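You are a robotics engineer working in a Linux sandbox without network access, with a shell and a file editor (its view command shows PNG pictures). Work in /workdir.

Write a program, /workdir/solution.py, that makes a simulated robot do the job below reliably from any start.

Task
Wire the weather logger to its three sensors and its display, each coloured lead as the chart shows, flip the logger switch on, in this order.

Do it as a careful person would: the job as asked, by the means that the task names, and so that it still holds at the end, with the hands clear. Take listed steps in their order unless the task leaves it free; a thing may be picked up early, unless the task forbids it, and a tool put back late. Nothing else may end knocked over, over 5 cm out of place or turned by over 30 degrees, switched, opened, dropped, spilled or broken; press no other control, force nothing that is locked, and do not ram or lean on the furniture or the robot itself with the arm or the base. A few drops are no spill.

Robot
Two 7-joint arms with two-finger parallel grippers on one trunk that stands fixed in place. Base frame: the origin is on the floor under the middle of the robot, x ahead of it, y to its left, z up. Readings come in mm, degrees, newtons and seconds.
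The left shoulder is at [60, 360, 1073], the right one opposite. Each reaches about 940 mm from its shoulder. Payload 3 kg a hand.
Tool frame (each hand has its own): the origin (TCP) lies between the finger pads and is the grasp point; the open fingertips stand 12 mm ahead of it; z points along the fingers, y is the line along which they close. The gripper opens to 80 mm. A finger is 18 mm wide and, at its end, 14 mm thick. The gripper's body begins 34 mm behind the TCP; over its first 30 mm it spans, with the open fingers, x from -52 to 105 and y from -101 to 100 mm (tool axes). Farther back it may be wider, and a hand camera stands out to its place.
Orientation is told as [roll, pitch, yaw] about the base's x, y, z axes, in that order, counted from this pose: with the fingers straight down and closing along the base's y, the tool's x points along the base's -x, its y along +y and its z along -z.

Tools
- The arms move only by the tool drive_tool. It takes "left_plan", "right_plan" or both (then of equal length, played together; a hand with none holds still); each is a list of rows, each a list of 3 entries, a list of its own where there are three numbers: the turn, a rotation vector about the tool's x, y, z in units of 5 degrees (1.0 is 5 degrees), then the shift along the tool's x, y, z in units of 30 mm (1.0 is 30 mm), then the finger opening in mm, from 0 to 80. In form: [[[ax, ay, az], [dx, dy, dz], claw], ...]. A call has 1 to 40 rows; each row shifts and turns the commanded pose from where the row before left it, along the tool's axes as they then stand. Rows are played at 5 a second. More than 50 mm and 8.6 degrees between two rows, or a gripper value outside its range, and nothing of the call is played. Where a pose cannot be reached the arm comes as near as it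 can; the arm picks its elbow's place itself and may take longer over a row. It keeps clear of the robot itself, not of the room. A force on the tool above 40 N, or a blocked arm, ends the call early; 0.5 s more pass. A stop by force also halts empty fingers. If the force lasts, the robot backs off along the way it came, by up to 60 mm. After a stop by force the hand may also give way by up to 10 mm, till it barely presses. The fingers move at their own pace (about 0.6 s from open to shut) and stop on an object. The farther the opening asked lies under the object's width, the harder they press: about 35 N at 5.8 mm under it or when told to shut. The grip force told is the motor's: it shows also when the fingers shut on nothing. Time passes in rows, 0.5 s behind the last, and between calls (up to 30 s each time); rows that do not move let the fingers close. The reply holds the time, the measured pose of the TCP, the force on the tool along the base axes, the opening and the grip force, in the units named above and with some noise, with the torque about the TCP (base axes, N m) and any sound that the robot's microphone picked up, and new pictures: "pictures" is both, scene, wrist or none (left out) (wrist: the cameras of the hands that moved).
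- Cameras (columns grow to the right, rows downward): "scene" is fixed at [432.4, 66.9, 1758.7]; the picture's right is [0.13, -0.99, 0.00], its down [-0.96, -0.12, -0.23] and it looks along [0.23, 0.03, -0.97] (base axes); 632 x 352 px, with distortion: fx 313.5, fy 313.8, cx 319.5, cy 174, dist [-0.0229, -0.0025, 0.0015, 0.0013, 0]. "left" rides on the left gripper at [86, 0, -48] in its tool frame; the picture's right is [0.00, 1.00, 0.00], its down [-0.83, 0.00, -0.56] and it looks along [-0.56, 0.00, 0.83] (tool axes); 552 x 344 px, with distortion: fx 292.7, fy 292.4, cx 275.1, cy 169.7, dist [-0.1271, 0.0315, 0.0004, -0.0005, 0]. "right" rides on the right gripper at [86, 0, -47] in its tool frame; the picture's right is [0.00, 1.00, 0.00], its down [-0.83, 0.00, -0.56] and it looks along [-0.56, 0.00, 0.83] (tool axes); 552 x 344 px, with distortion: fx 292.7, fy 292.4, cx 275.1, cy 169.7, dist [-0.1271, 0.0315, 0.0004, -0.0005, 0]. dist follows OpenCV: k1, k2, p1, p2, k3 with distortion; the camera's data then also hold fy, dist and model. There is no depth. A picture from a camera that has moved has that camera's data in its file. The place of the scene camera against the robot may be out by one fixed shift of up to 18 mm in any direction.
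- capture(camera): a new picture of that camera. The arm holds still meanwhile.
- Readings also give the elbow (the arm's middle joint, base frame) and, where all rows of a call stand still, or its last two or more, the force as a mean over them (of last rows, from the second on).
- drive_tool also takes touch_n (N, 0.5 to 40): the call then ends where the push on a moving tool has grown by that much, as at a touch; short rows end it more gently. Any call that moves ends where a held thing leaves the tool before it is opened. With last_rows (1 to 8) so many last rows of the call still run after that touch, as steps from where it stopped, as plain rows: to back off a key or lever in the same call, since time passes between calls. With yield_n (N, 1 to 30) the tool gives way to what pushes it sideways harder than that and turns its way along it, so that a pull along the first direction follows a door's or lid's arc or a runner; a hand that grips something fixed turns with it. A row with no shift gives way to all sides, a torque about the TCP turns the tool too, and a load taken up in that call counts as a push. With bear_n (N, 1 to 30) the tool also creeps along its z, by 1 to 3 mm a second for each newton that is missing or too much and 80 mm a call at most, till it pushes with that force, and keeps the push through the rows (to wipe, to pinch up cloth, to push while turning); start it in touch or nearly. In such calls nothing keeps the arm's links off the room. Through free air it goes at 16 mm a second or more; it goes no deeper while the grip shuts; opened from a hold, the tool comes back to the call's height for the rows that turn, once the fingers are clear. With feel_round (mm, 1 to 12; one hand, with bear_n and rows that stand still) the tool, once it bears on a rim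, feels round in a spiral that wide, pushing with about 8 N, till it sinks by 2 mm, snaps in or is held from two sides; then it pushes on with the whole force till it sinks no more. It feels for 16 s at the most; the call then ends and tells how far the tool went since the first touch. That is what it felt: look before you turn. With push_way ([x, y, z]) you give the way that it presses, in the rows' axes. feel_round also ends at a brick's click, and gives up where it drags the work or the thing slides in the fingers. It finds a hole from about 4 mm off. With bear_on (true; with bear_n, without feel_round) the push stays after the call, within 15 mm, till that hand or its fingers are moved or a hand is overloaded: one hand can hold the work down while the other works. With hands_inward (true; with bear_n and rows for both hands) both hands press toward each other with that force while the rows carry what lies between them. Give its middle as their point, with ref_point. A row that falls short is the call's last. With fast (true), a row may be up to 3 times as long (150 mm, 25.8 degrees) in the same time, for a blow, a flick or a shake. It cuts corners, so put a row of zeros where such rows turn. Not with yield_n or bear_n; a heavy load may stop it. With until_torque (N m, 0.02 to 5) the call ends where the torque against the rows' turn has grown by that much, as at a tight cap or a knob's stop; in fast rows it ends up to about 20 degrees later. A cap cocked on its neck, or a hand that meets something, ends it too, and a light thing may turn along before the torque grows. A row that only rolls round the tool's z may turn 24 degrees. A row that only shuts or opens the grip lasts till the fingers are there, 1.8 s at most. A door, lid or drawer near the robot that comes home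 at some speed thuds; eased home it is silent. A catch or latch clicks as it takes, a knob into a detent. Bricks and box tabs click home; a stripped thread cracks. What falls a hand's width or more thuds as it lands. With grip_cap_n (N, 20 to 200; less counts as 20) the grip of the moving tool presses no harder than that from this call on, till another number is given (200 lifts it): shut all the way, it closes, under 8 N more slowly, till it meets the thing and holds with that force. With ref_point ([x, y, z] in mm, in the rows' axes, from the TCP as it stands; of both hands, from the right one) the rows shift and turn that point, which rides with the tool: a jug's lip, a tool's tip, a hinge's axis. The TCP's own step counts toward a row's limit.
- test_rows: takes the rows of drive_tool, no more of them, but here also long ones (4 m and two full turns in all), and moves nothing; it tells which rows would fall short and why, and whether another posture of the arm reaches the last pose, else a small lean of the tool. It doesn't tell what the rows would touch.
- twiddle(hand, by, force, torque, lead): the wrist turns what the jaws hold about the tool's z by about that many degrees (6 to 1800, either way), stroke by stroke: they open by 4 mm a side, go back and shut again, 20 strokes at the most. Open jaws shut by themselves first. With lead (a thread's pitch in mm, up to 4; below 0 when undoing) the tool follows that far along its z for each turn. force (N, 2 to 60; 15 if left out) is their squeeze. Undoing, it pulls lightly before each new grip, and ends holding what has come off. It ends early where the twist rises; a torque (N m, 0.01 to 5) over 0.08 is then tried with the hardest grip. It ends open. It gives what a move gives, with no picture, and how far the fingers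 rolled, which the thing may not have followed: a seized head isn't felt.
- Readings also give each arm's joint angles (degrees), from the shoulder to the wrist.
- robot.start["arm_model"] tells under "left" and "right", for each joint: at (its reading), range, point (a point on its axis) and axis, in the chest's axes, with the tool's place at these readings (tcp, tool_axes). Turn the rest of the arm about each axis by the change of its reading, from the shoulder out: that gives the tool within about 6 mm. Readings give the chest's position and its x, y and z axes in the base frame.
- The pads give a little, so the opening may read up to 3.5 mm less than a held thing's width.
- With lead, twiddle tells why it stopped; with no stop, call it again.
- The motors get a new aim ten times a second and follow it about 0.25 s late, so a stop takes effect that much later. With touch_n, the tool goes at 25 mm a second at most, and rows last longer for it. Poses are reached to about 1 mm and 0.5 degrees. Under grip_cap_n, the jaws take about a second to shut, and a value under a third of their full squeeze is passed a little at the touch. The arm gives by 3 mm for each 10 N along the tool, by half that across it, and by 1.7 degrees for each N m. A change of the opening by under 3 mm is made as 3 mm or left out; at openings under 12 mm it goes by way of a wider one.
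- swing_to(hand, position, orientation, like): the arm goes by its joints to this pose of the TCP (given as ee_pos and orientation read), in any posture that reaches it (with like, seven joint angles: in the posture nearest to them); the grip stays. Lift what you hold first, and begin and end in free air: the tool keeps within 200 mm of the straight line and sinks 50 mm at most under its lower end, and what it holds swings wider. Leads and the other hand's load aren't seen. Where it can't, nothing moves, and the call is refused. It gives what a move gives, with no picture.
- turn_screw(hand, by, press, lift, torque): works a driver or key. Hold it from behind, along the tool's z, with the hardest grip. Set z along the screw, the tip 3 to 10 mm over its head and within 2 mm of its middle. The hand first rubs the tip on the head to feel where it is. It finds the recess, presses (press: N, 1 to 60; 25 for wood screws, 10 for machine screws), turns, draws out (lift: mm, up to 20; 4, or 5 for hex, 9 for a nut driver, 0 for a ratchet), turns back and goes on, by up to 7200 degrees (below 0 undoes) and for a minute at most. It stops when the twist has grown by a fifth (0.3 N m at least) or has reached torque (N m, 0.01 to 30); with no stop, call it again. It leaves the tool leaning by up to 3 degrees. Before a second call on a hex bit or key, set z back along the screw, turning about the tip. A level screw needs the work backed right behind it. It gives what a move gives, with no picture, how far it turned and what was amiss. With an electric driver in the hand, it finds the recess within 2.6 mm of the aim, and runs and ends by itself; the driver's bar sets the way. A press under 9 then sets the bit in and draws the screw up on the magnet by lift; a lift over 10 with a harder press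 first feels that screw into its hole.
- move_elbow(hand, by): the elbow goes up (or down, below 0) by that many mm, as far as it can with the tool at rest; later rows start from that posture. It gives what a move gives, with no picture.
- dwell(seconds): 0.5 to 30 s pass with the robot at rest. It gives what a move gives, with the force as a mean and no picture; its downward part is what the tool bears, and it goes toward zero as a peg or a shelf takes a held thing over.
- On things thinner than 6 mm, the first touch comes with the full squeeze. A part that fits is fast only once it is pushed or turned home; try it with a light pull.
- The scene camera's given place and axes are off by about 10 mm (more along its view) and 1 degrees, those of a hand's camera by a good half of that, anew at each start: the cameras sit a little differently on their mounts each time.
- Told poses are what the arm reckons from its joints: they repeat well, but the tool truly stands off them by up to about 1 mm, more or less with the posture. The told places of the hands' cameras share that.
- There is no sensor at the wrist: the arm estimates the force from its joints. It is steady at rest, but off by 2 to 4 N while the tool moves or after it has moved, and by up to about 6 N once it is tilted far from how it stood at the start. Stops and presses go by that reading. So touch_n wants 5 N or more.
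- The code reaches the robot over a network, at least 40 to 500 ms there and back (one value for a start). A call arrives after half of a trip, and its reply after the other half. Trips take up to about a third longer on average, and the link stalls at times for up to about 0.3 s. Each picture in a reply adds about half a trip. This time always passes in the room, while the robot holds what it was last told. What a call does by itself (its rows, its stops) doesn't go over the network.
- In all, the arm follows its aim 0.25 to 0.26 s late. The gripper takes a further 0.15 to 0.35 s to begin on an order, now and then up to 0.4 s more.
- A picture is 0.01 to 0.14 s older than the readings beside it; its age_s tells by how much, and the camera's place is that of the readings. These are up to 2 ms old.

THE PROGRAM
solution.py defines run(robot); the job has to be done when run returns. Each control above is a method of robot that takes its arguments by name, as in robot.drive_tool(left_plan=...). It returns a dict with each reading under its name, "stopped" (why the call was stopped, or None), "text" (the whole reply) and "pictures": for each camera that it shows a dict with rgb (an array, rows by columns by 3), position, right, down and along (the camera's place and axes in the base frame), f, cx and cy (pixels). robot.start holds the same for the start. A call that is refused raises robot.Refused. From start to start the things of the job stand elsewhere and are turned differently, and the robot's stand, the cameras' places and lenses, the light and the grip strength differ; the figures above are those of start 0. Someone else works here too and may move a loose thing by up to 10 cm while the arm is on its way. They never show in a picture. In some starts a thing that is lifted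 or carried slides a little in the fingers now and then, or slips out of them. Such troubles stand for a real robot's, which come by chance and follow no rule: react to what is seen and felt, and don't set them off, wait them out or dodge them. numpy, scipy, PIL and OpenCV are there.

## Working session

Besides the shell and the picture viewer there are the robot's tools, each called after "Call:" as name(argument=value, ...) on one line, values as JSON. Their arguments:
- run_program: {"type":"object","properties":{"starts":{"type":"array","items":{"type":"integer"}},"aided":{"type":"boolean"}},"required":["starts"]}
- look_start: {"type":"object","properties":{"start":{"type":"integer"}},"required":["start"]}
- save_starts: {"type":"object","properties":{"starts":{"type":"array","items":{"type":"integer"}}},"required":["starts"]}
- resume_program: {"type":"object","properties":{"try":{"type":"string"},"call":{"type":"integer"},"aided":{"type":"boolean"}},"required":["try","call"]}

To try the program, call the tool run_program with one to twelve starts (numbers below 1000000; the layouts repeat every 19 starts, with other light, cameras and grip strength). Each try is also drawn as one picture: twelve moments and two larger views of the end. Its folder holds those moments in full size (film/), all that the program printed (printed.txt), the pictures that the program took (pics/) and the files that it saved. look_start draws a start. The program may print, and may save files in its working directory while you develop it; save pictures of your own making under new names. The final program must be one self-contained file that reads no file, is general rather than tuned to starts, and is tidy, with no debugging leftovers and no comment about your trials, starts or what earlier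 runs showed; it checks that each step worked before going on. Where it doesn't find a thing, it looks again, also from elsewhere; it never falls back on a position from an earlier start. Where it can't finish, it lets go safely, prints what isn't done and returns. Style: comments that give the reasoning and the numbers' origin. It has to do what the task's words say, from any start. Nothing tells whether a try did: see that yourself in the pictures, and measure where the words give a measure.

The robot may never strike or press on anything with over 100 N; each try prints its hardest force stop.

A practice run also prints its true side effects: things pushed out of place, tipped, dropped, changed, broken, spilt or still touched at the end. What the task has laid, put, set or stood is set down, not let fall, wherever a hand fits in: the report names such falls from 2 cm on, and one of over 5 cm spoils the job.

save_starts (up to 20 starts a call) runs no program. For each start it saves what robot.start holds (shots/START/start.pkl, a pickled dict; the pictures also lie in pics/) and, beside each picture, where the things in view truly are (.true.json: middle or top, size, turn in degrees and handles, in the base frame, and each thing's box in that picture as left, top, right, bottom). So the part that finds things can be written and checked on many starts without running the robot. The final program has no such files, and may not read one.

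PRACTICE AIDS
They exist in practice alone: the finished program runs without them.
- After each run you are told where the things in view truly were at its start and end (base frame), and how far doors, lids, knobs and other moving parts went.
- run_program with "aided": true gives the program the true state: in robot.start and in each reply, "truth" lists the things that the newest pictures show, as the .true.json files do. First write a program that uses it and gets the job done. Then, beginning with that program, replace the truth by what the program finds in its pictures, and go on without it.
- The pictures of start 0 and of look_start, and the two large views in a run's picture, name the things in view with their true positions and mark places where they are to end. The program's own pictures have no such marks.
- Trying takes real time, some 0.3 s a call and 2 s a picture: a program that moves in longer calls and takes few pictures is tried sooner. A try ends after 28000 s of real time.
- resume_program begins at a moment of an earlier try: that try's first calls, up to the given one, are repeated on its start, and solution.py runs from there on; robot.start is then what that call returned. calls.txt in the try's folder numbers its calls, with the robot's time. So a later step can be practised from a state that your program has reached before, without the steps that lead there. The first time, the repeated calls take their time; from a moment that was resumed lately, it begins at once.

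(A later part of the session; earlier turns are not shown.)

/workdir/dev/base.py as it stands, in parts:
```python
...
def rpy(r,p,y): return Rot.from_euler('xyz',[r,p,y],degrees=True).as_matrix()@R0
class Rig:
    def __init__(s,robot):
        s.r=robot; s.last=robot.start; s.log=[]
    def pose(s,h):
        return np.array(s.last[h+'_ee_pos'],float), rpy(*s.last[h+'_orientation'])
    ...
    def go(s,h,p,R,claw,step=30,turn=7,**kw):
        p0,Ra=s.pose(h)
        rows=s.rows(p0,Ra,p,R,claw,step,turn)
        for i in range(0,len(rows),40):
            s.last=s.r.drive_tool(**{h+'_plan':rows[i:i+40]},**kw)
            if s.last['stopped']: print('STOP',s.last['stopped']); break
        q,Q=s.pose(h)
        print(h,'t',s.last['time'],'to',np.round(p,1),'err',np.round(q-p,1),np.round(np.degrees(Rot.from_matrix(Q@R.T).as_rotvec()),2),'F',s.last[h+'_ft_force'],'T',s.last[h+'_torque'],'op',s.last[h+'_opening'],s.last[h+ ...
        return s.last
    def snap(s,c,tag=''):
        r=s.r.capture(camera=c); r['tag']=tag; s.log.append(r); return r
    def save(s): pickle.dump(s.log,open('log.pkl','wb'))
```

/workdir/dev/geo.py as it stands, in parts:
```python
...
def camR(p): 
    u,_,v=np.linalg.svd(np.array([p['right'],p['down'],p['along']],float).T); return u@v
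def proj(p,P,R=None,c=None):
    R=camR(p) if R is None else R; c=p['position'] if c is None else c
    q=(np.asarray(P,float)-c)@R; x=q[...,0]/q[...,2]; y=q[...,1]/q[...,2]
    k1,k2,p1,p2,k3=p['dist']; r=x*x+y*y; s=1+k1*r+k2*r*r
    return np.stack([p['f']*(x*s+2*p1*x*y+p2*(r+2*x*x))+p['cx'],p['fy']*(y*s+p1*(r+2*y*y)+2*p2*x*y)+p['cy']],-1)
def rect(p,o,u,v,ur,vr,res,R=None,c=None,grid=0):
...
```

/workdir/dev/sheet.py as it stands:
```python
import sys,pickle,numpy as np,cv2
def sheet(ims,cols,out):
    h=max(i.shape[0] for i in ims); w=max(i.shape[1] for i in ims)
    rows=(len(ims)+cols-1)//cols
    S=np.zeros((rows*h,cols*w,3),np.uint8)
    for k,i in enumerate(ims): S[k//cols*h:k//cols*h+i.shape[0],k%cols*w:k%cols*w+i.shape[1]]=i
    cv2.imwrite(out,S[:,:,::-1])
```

View /workdir/dev/a.png

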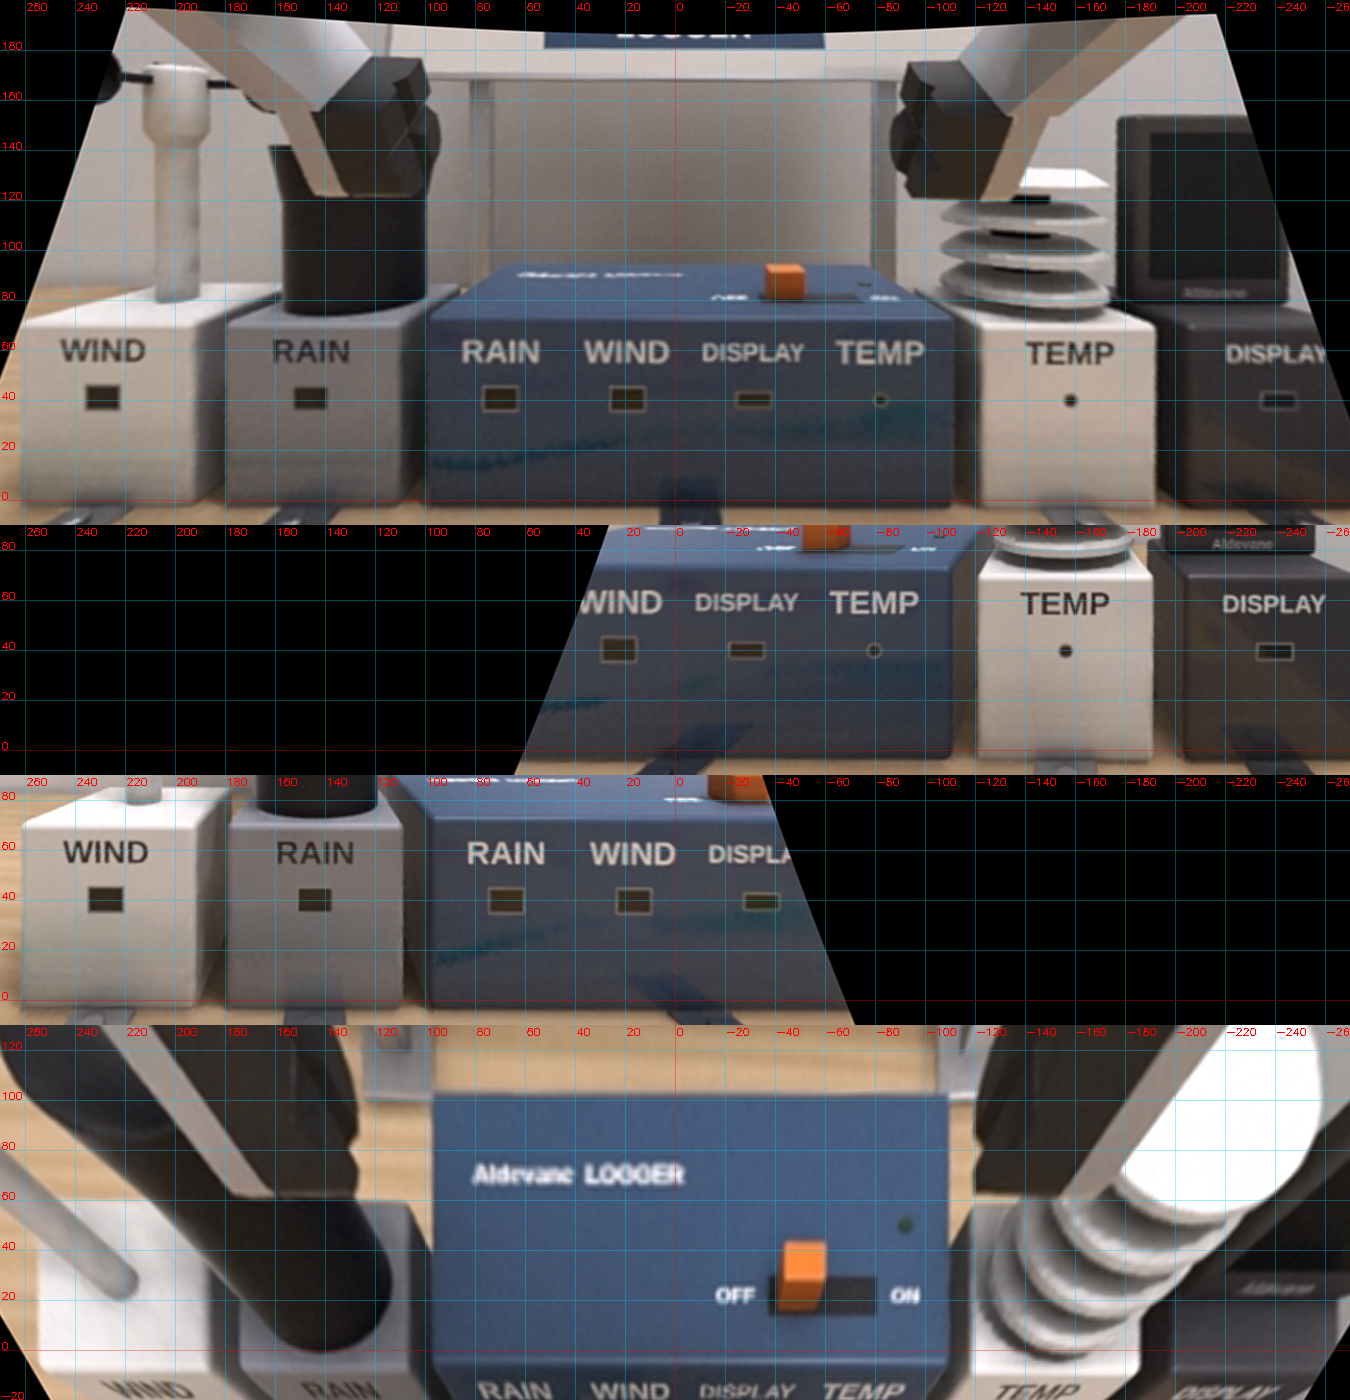

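View /workdir/dev/b.png

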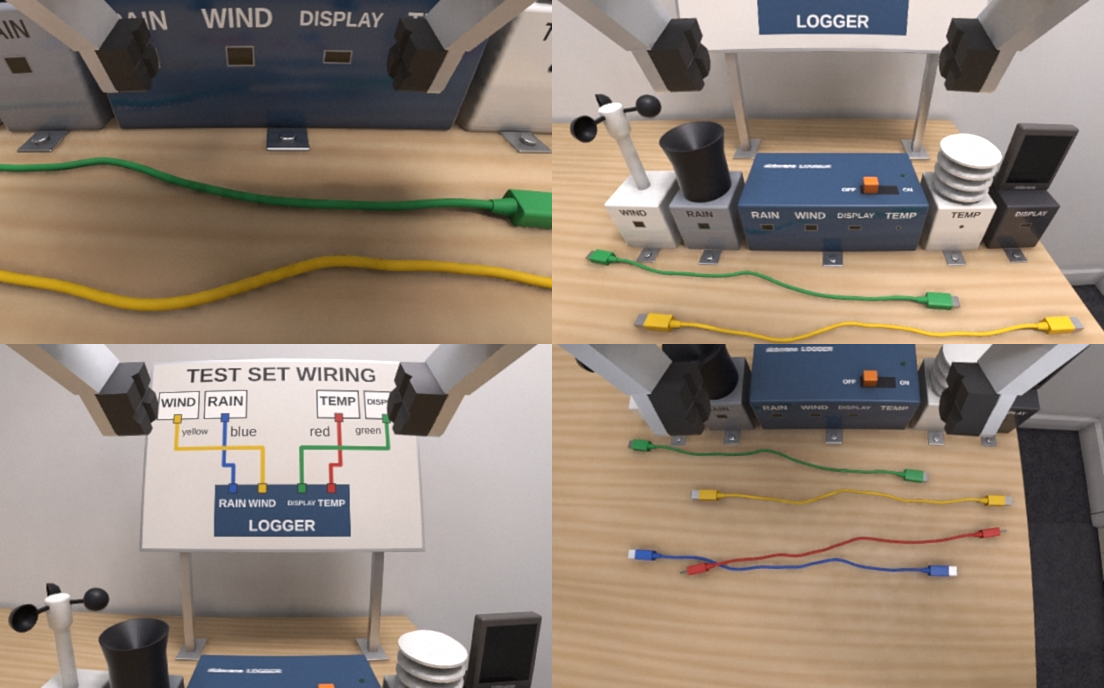

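```bash
cd /workdir; cat > dev/v4.py <<'E'
from geo import *
from scipy.optimize import least_squares
from scipy.special import erf
L=pickle.load(open('runs/002_start0/log.pkl','rb'))
M=pickle.load(open('runs/003_start0/log.pkl','rb'))
# told camera in tool frame
for r in M[5:9]:
    p=r['pictures']['right']; o=np.array(r['state']['right_ee_pos']); R=rpy(*r['state']['right_orientation'])
    print(np.round(R.T@(p['position']-o),2),np.round(Rot.from_matrix(R.T@camR(p)).as_euler('zyx',degrees=True),2), r['taken'])
ys=np.array([230,150,75,25,-25,-75,-150,-230.]); kinds='rrrrfoof'
S={'r':(6.3,4.5),'f':(6.5,2.7),'o':(2.2,2.2)}
def fit(p,c,k,free=False,R=None,cc=None):
    res=.25; im=rect(p,c,[0,1,0],[0,0,1],(-12,12),(-9,9),res,R,cc).astype(float)
    if (im.sum(2)==0).any(): return None
    a=np.arange(-12,12,res)[None]; b=np.arange(-9,9,res)[:,None]
    def shape(u,v,w,h,s):
        if k=='o': return .5+.5*erf((w-np.hypot(a-u,b-v))/s)
        return (erf((a-u+w)/s)-erf((a-u-w)/s))*(erf((b-v+h)/s)-erf((b-v-h)/s))/4
    def f(x):
        w,h,rim=(x[3:] if free else (*S[k],.7))
        A=np.stack([shape(x[0],x[1],w,h,x[2]),shape(x[0],x[1],w+rim,h+rim,x[2]),1+0*a*b,a+0*b,b+0*a],-1).reshape(-1,5)
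        y=im.reshape(-1,3); return (y-A@np.linalg.lstsq(A,y,rcond=None)[0]).ravel()
    best=min(((f([u,v,.7,*S[k],.7])**2).sum(),u,v) for u in np.arange(-3,3.1,1) for v in np.arange(-2,2.1,1))
    r=least_squares(f,[best[1],best[2],.6]+([*S[k],.7] if free else []))
    return r.x,1-(r.fun**2).sum()/((im-im.mean((0,1)))**2).sum()
obs=[]
pics=[r['pictures']['right'] for r in L[:7]+M[5:15]]
X=np.c_[np.full(8,699.),86+ys*1.015,np.full(8,770.5)]; x=np.zeros(6)
def cam(p,x): 
    R=camR(p); return R@Rot.from_rotvec(np.radians(x[3:6])).as_matrix(),p['position']+R@x[:3]
for it in range(2):
    obs=[]
    for i,p in enumerate(pics):
        R,c=cam(p,x)
        for j in range(8):
            o=fit(p,X[j],kinds[j],R=R,cc=c)
            if o and o[1]>.6: obs.append((i,j,proj(p,X[j]+[0,*o[0][:2]],R,c)))
    def f(z):
        return np.concatenate([proj(pics[i],z[6+3*j:9+3*j],*cam(pics[i],z))-uv for i,j,uv in obs])
    r=least_squares(f,np.r_[x,X.ravel()],loss='soft_l1',f_scale=.5); x=r.x[:6]; X=r.x[6:].reshape(8,3)
    print(len(obs),'cam',x.round(2),'rms',np.sqrt(np.median(r.fun**2)))
print(X.round(2))
e=r.fun.reshape(-1,2)
for i in range(len(pics)):
    m=[k for k,o in enumerate(obs) if o[0]==i]
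    if m: print(i,len(m),np.median(e[m],0).round(2),e[m].std(0).round(2))
for i,j in ((15,3),(15,4),(7,5),(7,6),(7,7),(14,1),(14,2)): print(kinds[j],fit(pics[i],X[j],kinds[j],True,*cam(pics[i],x)))
np.save('dev/cam0r.npy',x)
E
python3 dev/v4.py
```

```text
[ 86.1    0.52 -47.62] [ 89.99 -34.32  -0.19] 
[ 85.29   1.07 -47.55] [ 9.006e+01 -3.431e+01  3.000e-02] 
[ 86.18   0.38 -47.64] [ 89.89 -34.28  -0.25] 
[ 85.86   0.43 -47.2 ] [ 9.009e+01 -3.426e+01  6.000e-02] 
94 cam [-1.45  6.22  1.75  0.17  0.01 -0.13] rms 0.10599128872960657
94 cam [-1.59  6.36  1.77  0.17  0.03 -0.14] rms 0.11043231447360435
[[ 700.16  314.54  776.52]
 [ 700.34  232.57  776.45]
 [ 700.27  157.57  776.48]
 [ 700.26  107.57  776.4 ]
 [ 700.33   57.54  776.32]
 [ 699.97    7.54  776.55]
 [ 700.2   -67.32  776.34]
 [ 700.23 -149.32  776.27]]
0 3 [-0.34  0.28] [0.07 0.09]
1 5 [0.26 0.18] [0.21 0.09]
2 6 [-0.06 -0.  ] [0.08 0.09]
3 6 [ 0.07 -0.22] [0.09 0.06]
4 6 [-0.12 -0.01] [0.2  0.11]
5 5 [-0.05 -0.04] [0.06 0.05]
6 3 [-0.02  0.32] [0.1 0.1]
7 6 [ 0.15 -0.15] [0.17 0.05]
8 5 [ 0.06 -0.16] [0.04 0.09]
9 6 [ 0. -0.] [0.11 0.09]
10 5 [ 0.1  -0.01] [0.09 0.03]
11 6 [0.17 0.24] [0.13 0.05]
12 8 [ 0.01 -0.02] [0.1  0.07]
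13 8 [0.23 0.01] [0.19 0.1 ]
14 4 [-0.16 -0.02] [0.26 0.04]
15 4 [-0.39 -0.65] [1.64 0.93]
16 8 [-0.06  0.02] [0.11 0.11]
r (array([ 0.17549071, -0.14275304,  0.43720403,  6.3492469 ,  4.40620175,
        0.95244622]), np.float64(0.9603085735530571))
f (array([ 0.22947338, -0.14234262,  0.40526322,  6.49400392,  2.65983967,
        0.95383432]), np.float64(0.9548339450411661))
o (array([-0.18388044,  0.08100348,  0.71372044,  1.73503959,  2.2       ,
        1.43714155]), np.float64(0.8965866869441581))
o (array([-0.24502091,  0.14995835,  0.67869067,  1.86458465,  2.34948692,
        0.91906009]), np.float64(0.9962179597233396))
f (array([-0.10414431,  0.17751406,  0.67765981,  6.29569728,  2.45453278,
        1.17334762]), np.float64(0.9349786001554142))
r (array([-4.47494883e-03, -4.43533488e-02,  7.29407097e-01,  6.29816642e+00,
        4.22571935e+00,  1.23062325e+00]), np.float64(0.9953452508330948))
r (array([ 0.19970587, -0.04436926,  0.62040414,  6.26358351,  4.27017978,
        1.16623261]), np.float64(0.9661817842708232))
```

```bash
cd /workdir; cat > dev/v5.py <<'E'
from geo import *
L=pickle.load(open('runs/002_start0/log.pkl','rb'))
M=pickle.load(open('runs/003_start0/log.pkl','rb'))
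x=np.load('dev/cam0r.npy')
def cam(p,x): 
    R=camR(p); return R@Rot.from_rotvec(np.radians(x[3:6])).as_matrix(),p['position']+R@x[:3]
ims=[]
for k,(X,Y,yaw,w,h) in enumerate(((497,-60,178,14,12),(549,-137,187,12,12),(629,-30,173,16,10))):
    p=L[8+3*(0,1,3)[k]]['pictures']['right']; a=np.radians(yaw+90); u=np.array([np.cos(a),np.sin(a),0]); v=np.array([-u[1],u[0],0])
    ims.append(rect(p,[X,Y,730+h/2],u,v,(-36,30),(20,-20),.1,*cam(p,x),grid=5))
    p=L[9+3*(0,1,3)[k]]['pictures']['right']
    ims.append(rect(p,[X,Y,730+h/2],u,v,(-36,30),(20,-20),.1,*cam(p,x),grid=5))
sheet(ims,2,'dev/a.png')
r=M[15]; p=r['pictures']['right']; o=np.array(r['state']['right_ee_pos']); R=rpy(*r['state']['right_orientation'])
im=cv2.resize(p['rgb'],None,fx=5,fy=5,interpolation=cv2.INTER_CUBIC)
for s in (-1,1):
  for X in (-8.8,8.8):
    for Y in (40,49.3):
      for Z in (-5.3,12.2):
        q=proj(p,o+R@[X,s*Y,Z],*cam(p,x))*5+2; cv2.circle(im,(int(q[0]),int(q[1])),3,(255,0,0),-1)
cv2.imwrite('dev/b.png',np.hstack([im[1200:,350:900],im[1200:,1900:2450]])[::-1,::-1,::-1])
E
python3 dev/v5.py
```

```text
(no output)
```

View /workdir/dev/a.png

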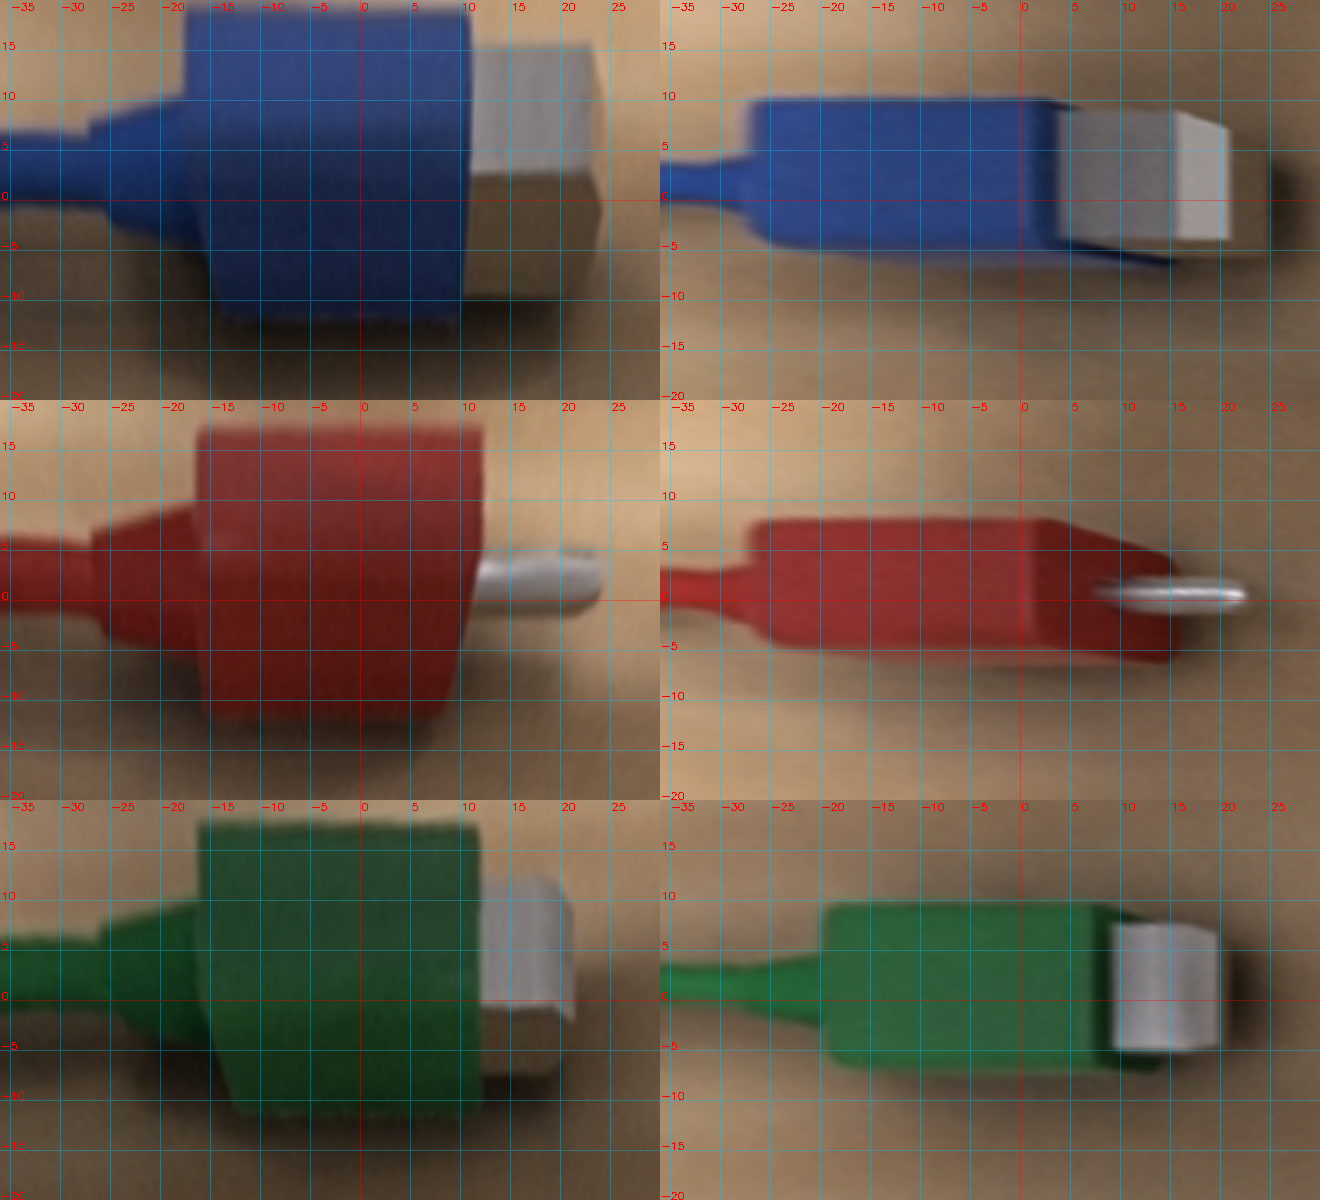

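View /workdir/dev/b.png

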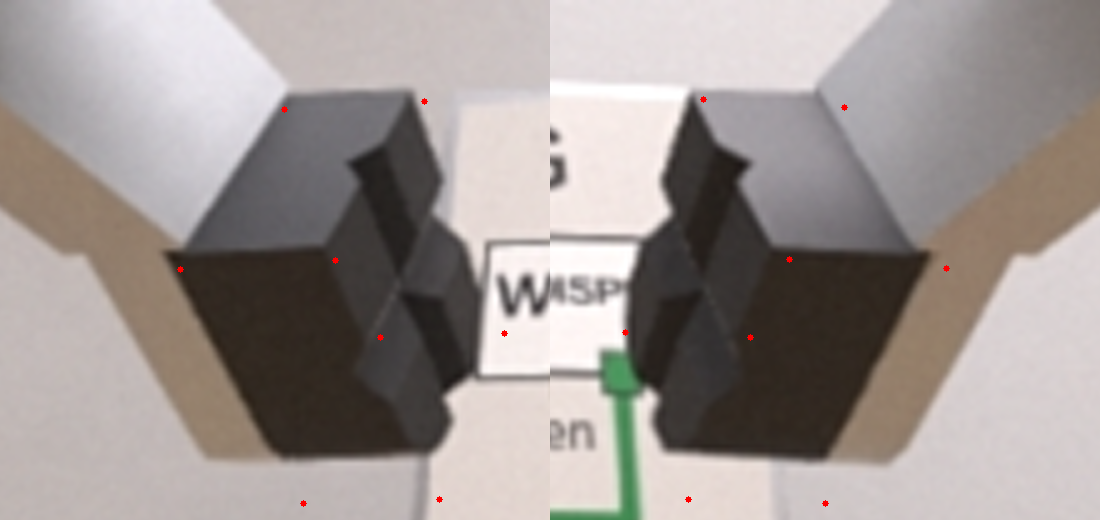

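```bash
cd /workdir
sed -i "s/,'J',s.last\[h+'_joint angles'\]//; s/        print(h,'t'/        if s.verbose: print(h,'t'/; s/s.log=\[\]/s.log=[]; s.verbose=True/" dev/base.py
python3 - <<'E'
s=open('dev/base.py').read()
s=s.replace("r['tag']=tag;","r['tag']=tag; r['state']={k:v for k,v in s.last.items() if k not in('pictures','text')};")
open('dev/base.py','w').write(s)
E
cat > dev/e3.py <<'E'
def run(robot):
    g=Rig(robot); g.verbose=False
    def plugs(col):
        r=g.snap('scene','s')
        P=sorted([t for t in r['truth'] if t['name']==col+' plug'],key=lambda t:t['centre'][1])
        print(col,[(t['centre'],t['yaw'],t['tilt']) for t in P]); return P
    sw=[t for t in robot.start['truth'] if 'switch' in t['name']][0]['centre']
    fx,y0=sw[0]-27,sw[1]+42.5
    g.go('left',[480,350,1000],rpy(0,-20,-45),80)
    for k,(col,sy,nose,zs) in enumerate((('red',-150,14,775),('red',-75,14,775),('blue',75,13,775))):
        P=[t for t in plugs(col) if t['centre'][2]<750]
        t=P[0]; hd=(t['yaw']+90+180)%360-180; u=np.array([np.cos(np.radians(hd)),np.sin(np.radians(hd)),0])
        c=np.array(t['centre'])+u*(5-nose/2)
        if abs(hd)>125 or c[0]+110*abs(u[1])+25*abs(u[0])>fx-10: print('skip'); continue
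        p=c-8*u; p[2]=746.3; R=rpy(0,-32,hd)
        g.go('right',[min(p[0],fx-160),p[1],900],R,30)
        g.go('right',p+[0,0,30],R,30,step=20)
        g.go('right',p,R,30,step=5,touch_n=8)
        g.last=robot.drive_tool(right_plan=[[[0,0,0],[0,0,0],0]]*3); print('grip',g.last['right_opening'],g.last['right_gripper_force'],g.last['right_ee_pos'],p)
        g.snap('right','grip')
        g.go('right',p+[0,0,45],R,0,step=15)
        R=rpy(0,-32,0); q=np.array([fx-21-nose,y0+sy,zs+10.3])
        g.go('right',q-[100,0,0],R,0,step=15,turn=5)
        g.go('right',q-[8,0,0],R,0,step=15); plugs(col)
        g.go('left',[fx-150,q[1]+200,900],rpy(0,-40,-65),80)
        g.go('left',[fx-125,q[1]+175,835],rpy(0,-40,-65),80,step=15)
        g.go('right',q-[4,0,0],R,0,step=3)
        g.snap('left','obs'); g.snap('right','pre')
        g.verbose=True
        g.go('right',q+[nose+4,0,0],R,0,step=2,touch_n=8)
        g.snap('left','obs')
        g.last=robot.drive_tool(right_plan=[[[0,0,0],[0,0,0],0]]*10,bear_n=25,feel_round=3,push_way=(R.T@[1,0,0]).tolist())
        print('\n'.join(l for l in g.last['text'].split('\n') if not l.startswith(('left','chest','right_j','right_el'))), [k for k in g.last if not k.startswith(('left','right'))])
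        g.verbose=False
        g.snap('left','obs'); plugs(col)
        g.last=robot.drive_tool(right_plan=[[[0,0,0],[0,0,0],26]]*2)
        a,_=g.pose('right'); g.go('right',a+[-25,0,40],R,26,step=10)
        g.snap('left','obs'); plugs(col)
        g.go('left',[480,350,1000],rpy(0,-20,-45),80)
        g.go('right',[fx-170,a[1],1000],rpy(0,0,0),80); g.snap('right','over')
    plugs('blue')
    g.save()
E
cat dev/base.py dev/e3.py > solution.py
cat > dev/show.py <<'E'
import sys,glob
from geo import *
d=glob.glob(f'runs/{int(sys.argv[1]):03d}_*')[0]; L=pickle.load(open(d+'/log.pkl','rb'))
tags=sys.argv[2].split(','); ims=[]
for i,r in enumerate(L):
    if r['tag'] in tags or str(i) in tags:
        c,p=list(r['pictures'].items())[0]; im=np.ascontiguousarray(p['rgb'] if c=='scene' else p['rgb'][::-1,::-1])
        if c=='scene': im=np.ascontiguousarray(im[8:,60:612])
        cv2.putText(im,f"{i} {r['tag']}",(4,338),0,.5,(255,255,255)); ims.append(im)
sheet(ims,int(sys.argv[3]) if len(sys.argv)>3 else 3,'dev/a.png')
E
```

```text
(no output)
```

Call:
run_program(starts=[1], aided=true)

```text
start 1: the program ran to its end; ended at 142 s after 83 calls; force stops 0; side effects: none; picture: runs/004_start1/film.png
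truly, at the start (base frame, mm): blue lead middle [433.0, 32.0, 733.0]; blue plug middle [465.0, 233.0, 736.0], turned -9.0 degrees; blue plug middle [402.0, -169.0, 736.0], turned 171.0 degrees; red lead middle [471.0, 58.0, 733.0]; red plug middle [502.0, 259.0, 736.0], turned -9.0 degrees; red plug middle [440.0, -144.0, 736.0], turned 171.0 degrees; yellow lead middle [566.0, 95.0, 733.0]; yellow plug middle [582.0, 297.0, 736.0], turned -5.0 degrees; yellow plug middle [549.0, -108.0, 736.0], turned 175.0 degrees; green lead middle [593.0, 16.0, 733.0]; green plug middle [597.0, 218.0, 735.0], turned -1.0 degrees; green plug middle [588.0, -185.0, 735.0], turned 179.0 degrees; logger switch middle [677.0, -10.0, 815.0], slid to 0.0 (shut 0.0, open 22.0)
truly, at the end (base frame, mm): blue lead middle [473.0, 159.0, 746.0]; blue plug middle [469.0, 292.0, 736.0], turned -48.0 degrees; blue plug middle [638.0, 107.0, 776.0], turned -90.0 degrees; red lead middle [532.0, -75.0, 754.0]; red plug middle [636.0, -43.0, 775.0], turned -90.0 degrees; red plug middle [638.0, -118.0, 775.0], turned -90.0 degrees; yellow lead middle [566.0, 95.0, 733.0]; yellow plug middle [582.0, 297.0, 736.0], turned -5.0 degrees; yellow plug middle [549.0, -108.0, 736.0], turned 175.0 degrees; green lead middle [593.0, 16.0, 733.0]; green plug middle [597.0, 218.0, 735.0], turned -1.0 degrees; green plug middle [588.0, -185.0, 735.0], turned 179.0 degrees; logger switch middle [677.0, -10.0, 815.0], slid to 0.0 (shut 0.0, open 22.0)
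truly, parts that move: logger switch slides from 0 (shut) to 22 (open) mm: 0 at the start, 0 to 0 on the way, 0 at the end
7664044 195.01370465 746.3       ]
red [([638.0, -118.0, 775.0], -90.0, 90), ([618.0, -44.0, 775.0], -90.0, 90)]
STOP stopped in row 9 (right hand): the force on the tool changed by as much as was asked; the commanded pose now lies on the row's line, as far along as the tool got
right t 72.3 to [633.  -42.5 785.3] err [-10.5   0.1   0. ] [ 0.08 -0.   -0.15] F [3.2, -0.2, 0.8] T [-0.37, 0.32, -0.13] op 11.2 28.8
time: 89.7
right_ee_pos: [625.6, -42.7, 786.4]
right_orientation: [-1.0, -31.2, 1.9]
right_ft_force: [-5.9, 1.0, 4.4]
right_mean force: [-6.83, 0.84, 1.34]
right_torque: [-0.13, 0.29, -0.06]
right_opening: 11.2
right_gripper_force: 29.4
right joints allow a turn about the tool's z of: [130.0, -190.0]
the right tool went since the first touch: [3.1, -0.3, 1.0] ['stopped', 'text', 'time', 'the right tool went since the first touch', 'chest position', 'chest axes', 'truth', 'pictures']
red [([638.0, -118.0, 775.0], -90.0, 90), ([636.0, -43.0, 776.0], -90.0, 89)]
red [([638.0, -118.0, 775.0], -90.0, 90), ([636.0, -43.0, 775.0], -90.0, 89)]
blue [([402.0, -169.0, 736.0], 171.0, 90), ([465.0, 233.0, 736.0], -12.0, 90)]
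grip 13.1 29.4 [404.5, -160.2, 746.7] [ 403.48612742 -159.61696076  746.3       ]
blue [([617.0, 107.0, 774.0], -90.0, 90), ([471.0, 287.0, 736.0], -58.0, 90)]
STOP stopped in row 9 (right hand): the force on the tool changed by as much as was asked; the commanded pose now lies on the row's line, as far along as the tool got
right t 123.2 to [633.  107.5 785.3] err [-9.1 -0.1  0.3] [0.34 0.1  0.01] F [1.9, 0.1, 2.0] T [-0.17, 0.46, -0.11] op 13.1 28.9
time: 133.6
right_ee_pos: [629.4, 107.6, 786.6]
right_orientation: [-0.7, -30.8, 0.3]
right_ft_force: [0.8, -0.5, 0.1]
right_mean force: [-6.19, -0.23, 1.43]
right_torque: [-0.06, 0.29, -0.14]
right_opening: 13.1
right_gripper_force: 29.1
right joints allow a turn about the tool's z of: [100.0, -280.0]
the right tool went since the first touch: [5.1, -0.1, 0.9]
heard: snap
stopped in row 10 (right hand): it sank and bears again, or is held from two sides; the commanded pose is now the measured one ['stopped', 'text', 'time', 'the right tool went since the first touch', 'chest position', 'chest axes', 'heard', 'stopped in row 10 (right hand)', 'truth', 'pictures']
blue [([638.0, 107.0, 776.0], -90.0, 88), ([469.0, 292.0, 736.0], -48.0, 90)]
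blue [([638.0, 107.0, 776.0], -90.0, 88), ([469.0, 292.0, 736.0], -48.0, 90)]
blue [([638.0, 107.0, 776.0], -90.0, 88), ([469.0, 292.0, 736.0], -48.0, 90)]
```

```bash
cd /workdir; head -22 runs/004_start1/printed.txt | cut -c1-200; python3 dev/show.py 4 3,4,7,8,13,16,17,21,22,25,26,27
```

```text
red [([440.0, -144.0, 736.0], 171.0, 90), ([502.0, 259.0, 736.0], -9.0, 90)]
grip 11.2 28.9 [442.1, -134.5, 747.1] [ 441.56434465 -134.12311659  746.3       ]
red [([616.0, -118.0, 774.0], -90.0, 90), ([490.0, 210.0, 736.0], -7.0, 90)]
STOP stopped in row 10 (right hand): the force on the tool changed by as much as was asked; the commanded pose now lies on the row's line, as far along as the tool got
right t 29.6 to [ 633.  -117.5  785.3] err [-8.1  0.1  0.4] [-0.08  0.1  -0.15] F [2.1, 0.1, 2.9] T [-0.28, 0.31, -0.05] op 11.2 28.8
time: 39.2
right_ee_pos: [629.7, -117.8, 787.1]
right_orientation: [-0.8, -30.3, 0.8]
right_ft_force: [1.8, -0.6, 0.8]
right_mean force: [-7.35, 0.17, 2.01]
right_torque: [-0.14, 0.28, 0.07]
right_opening: 11.2
right_gripper_force: 28.6
right joints allow a turn about the tool's z of: [150.0, -180.0]
the right tool went since the first touch: [4.7, -0.3, 1.2]
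heard: snap
stopped in row 10 (right hand): it sank and bears again, or is held from two sides; the commanded pose is now the measured one ['stopped', 'text', 'time', 'the right tool went since the first touch', 
red [([638.0, -118.0, 776.0], -90.0, 88), ([490.0, 205.0, 736.0], -3.0, 90)]
red [([638.0, -118.0, 775.0], -90.0, 89), ([490.0, 205.0, 736.0], -3.0, 90)]
red [([638.0, -118.0, 775.0], -90.0, 89), ([490.0, 205.0, 736.0], -3.0, 90)]
grip 11.2 29.5 [489.6, 193.8, 746.8] [489.47664044 195.01370465 746.3       ]
red [([638.0, -118.0, 775.0], -90.0, 90), ([618.0, -44.0, 775.0], -90.0, 90)]
```

View /workdir/dev/a.png

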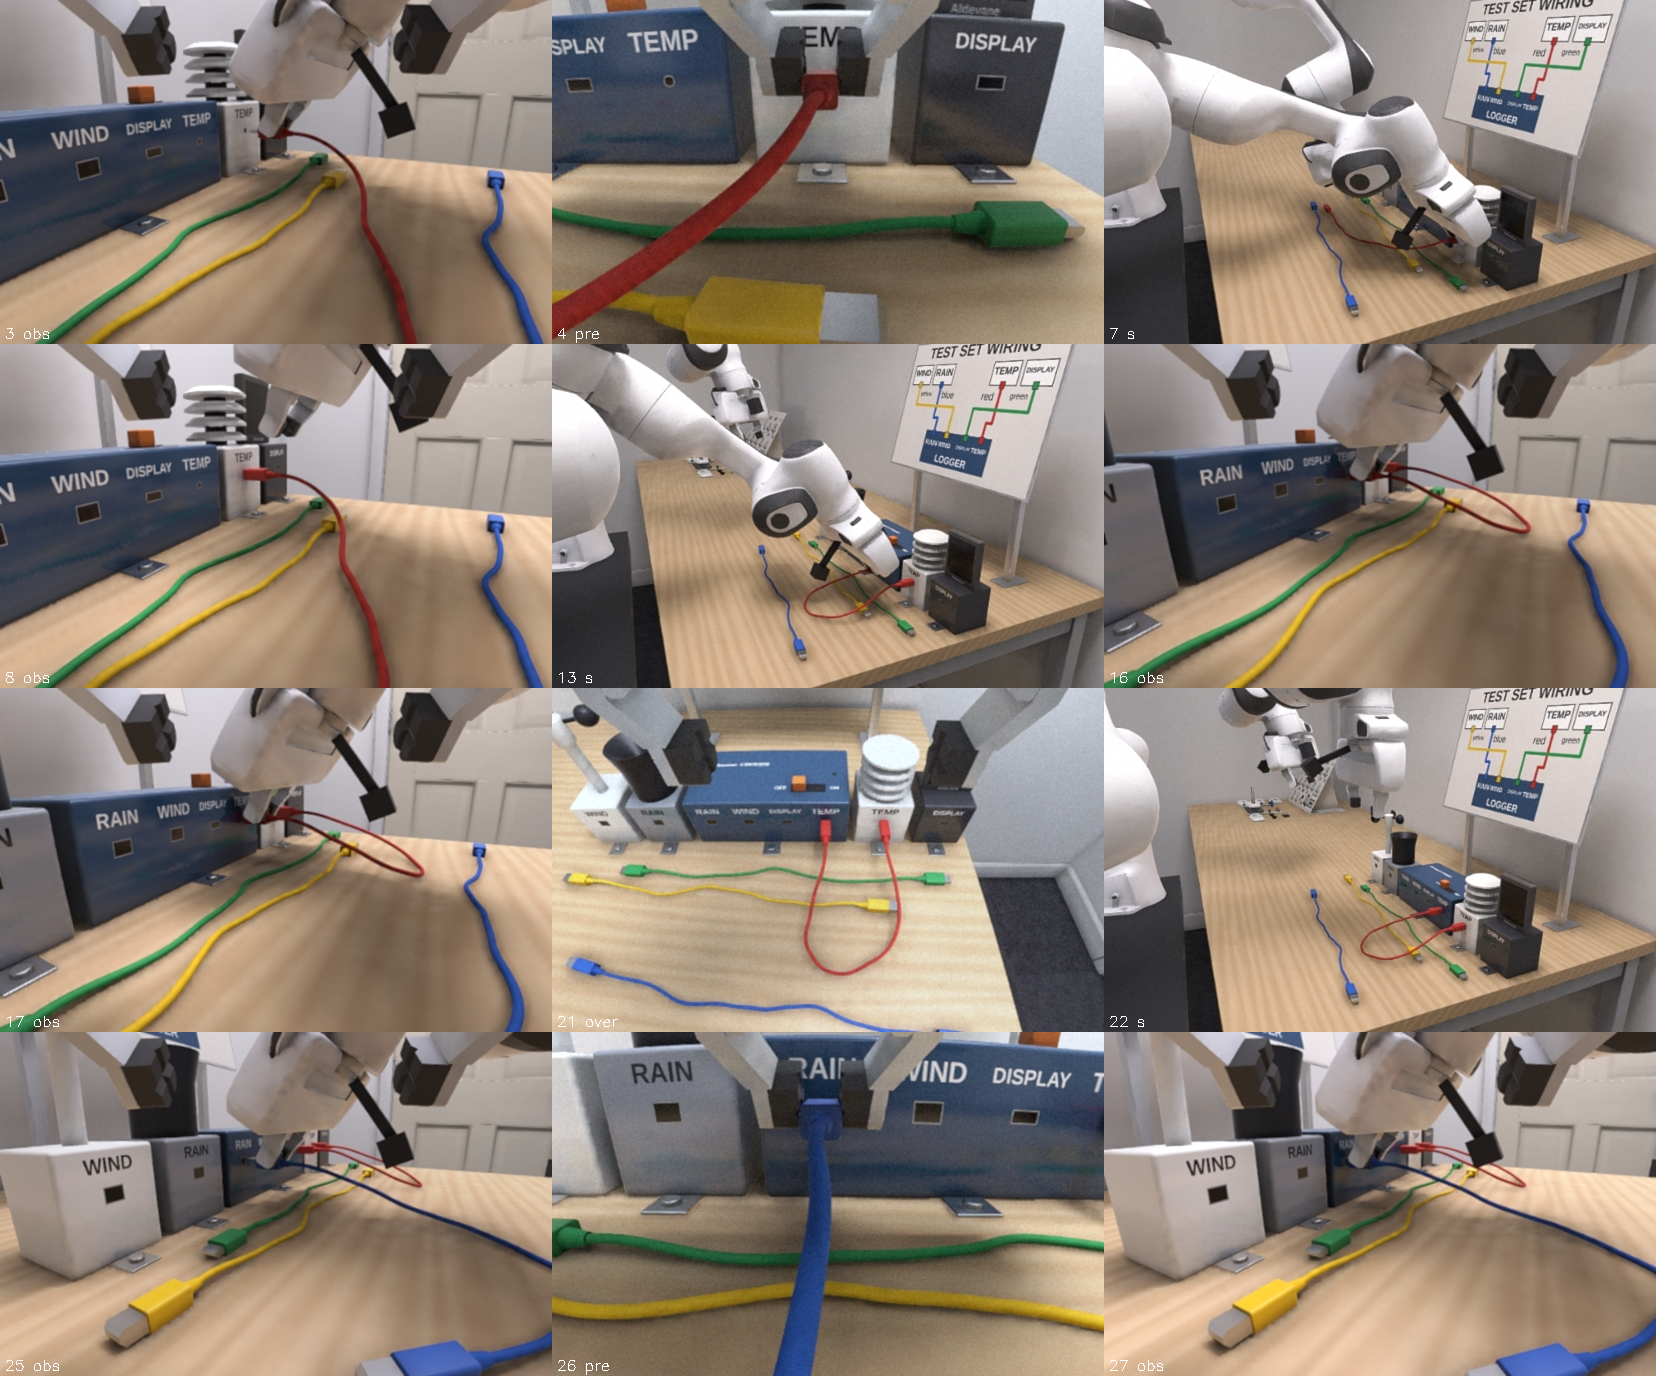

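```bash
cd /workdir
cat > dev/e4.py <<'E'
def run(robot):
    g=Rig(robot); g.verbose=False; h='left'
    def plugs(col):
        r=g.snap('scene','s'); r2=g.snap(h,'w')
        P=sorted({str(t['centre']):t for t in r['truth']+r2['truth'] if t['name']==col+' plug'}.values(),key=lambda t:-t['centre'][1])
        print(col,[(t['centre'],t['yaw'],t['tilt']) for t in P]); return P
    sw=[t for t in robot.start['truth'] if 'switch' in t['name']][0]['centre']
    fx,y0=sw[0]-27,sw[1]+42.5
    g.go('right',[450,-400,1080],rpy(0,0,0),80)
    for k,(col,sy,nose,zs) in enumerate((('green',-25,9,776),('red',-75,14,775),('blue',75,13,775))):
        P=[t for t in plugs(col) if t['centre'][2]<750]
        t=P[0]; hd=(t['yaw']+90+180)%360-180; u=np.array([np.cos(np.radians(hd)),np.sin(np.radians(hd)),0])
        c=np.array(t['centre'])+u*(5-nose/2)
        p=c-8*u; p[2]=746.0; R=rpy(0,-32,hd)
        g.go(h,[min(p[0],fx-160),p[1],930],R,30)
        g.go(h,p+[0,0,30],R,30,step=12)
        g.go(h,p,R,30,step=5,touch_n=8)
        g.last=robot.drive_tool(left_plan=[[[0,0,0],[0,0,0],0]]*3); print('grip',g.last[h+'_opening'],g.last[h+'_gripper_force'],g.last[h+'_ee_pos'],p)
        zg=g.last[h+'_ee_pos'][2]
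        g.go(h,p+[0,0,45],R,0,step=15)
        R=rpy(0,-32,0); q=np.array([fx-21-nose,y0+sy,zs+zg-736])
        g.go(h,q-[110,0,-20],R,0,step=15,turn=5)
        g.go(h,q-[8,0,0],R,0,step=15); plugs(col)
        out=[]
        for dy,dz in ((0,0),(1.2,0),(-1.2,0),(0,1.2),(0,-1.2),(2,0),(-2,0),(0,2),(0,-2),(3,0),(-3,0),(0,3),(0,-3),(4,0),(0,4),(0,-4),(0,6)):
            g.go(h,q+[-3,dy,dz],R,0,step=4); g.go(h,q+[-3,dy,dz],R,0,step=4)
            e0=g.pose(h)[0]-q
            r=g.go(h,q+[5,dy,dz],R,0,step=2,touch_n=6)
            print(np.round(e0[1:],1),'->',np.round(g.pose(h)[0]-q,1),bool(r['stopped']),r[h+'_ft_force'])
        g.go(h,q+[-3,0,0],R,0,step=4); g.go(h,q+[-3,0,0],R,0,step=4); plugs(col)
        for d in range(nose-6,nose+7):
            r=g.go(h,q+[d,0,0],R,0,step=2,touch_n=25)
            print(d,np.round(g.pose(h)[0]-q,1),r[h+'_ft_force'],r.get('heard'))
            if r[h+'_ft_force'][0]<-25 or r.get('heard'): break
        g.last=robot.drive_tool(left_plan=[[[0,0,0],[0,0,0],26]]*2)
        a,_=g.pose(h); g.go(h,a+[-25,0,40],R,26,step=10); plugs(col)
        g.go(h,[480,420,1050],rpy(0,0,0),80)
    g.save()
E
cat dev/base.py dev/e4.py | sed "s/print('STOP',s.last\['stopped'\]); //" > solution.py
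```

```text
(no output)
```

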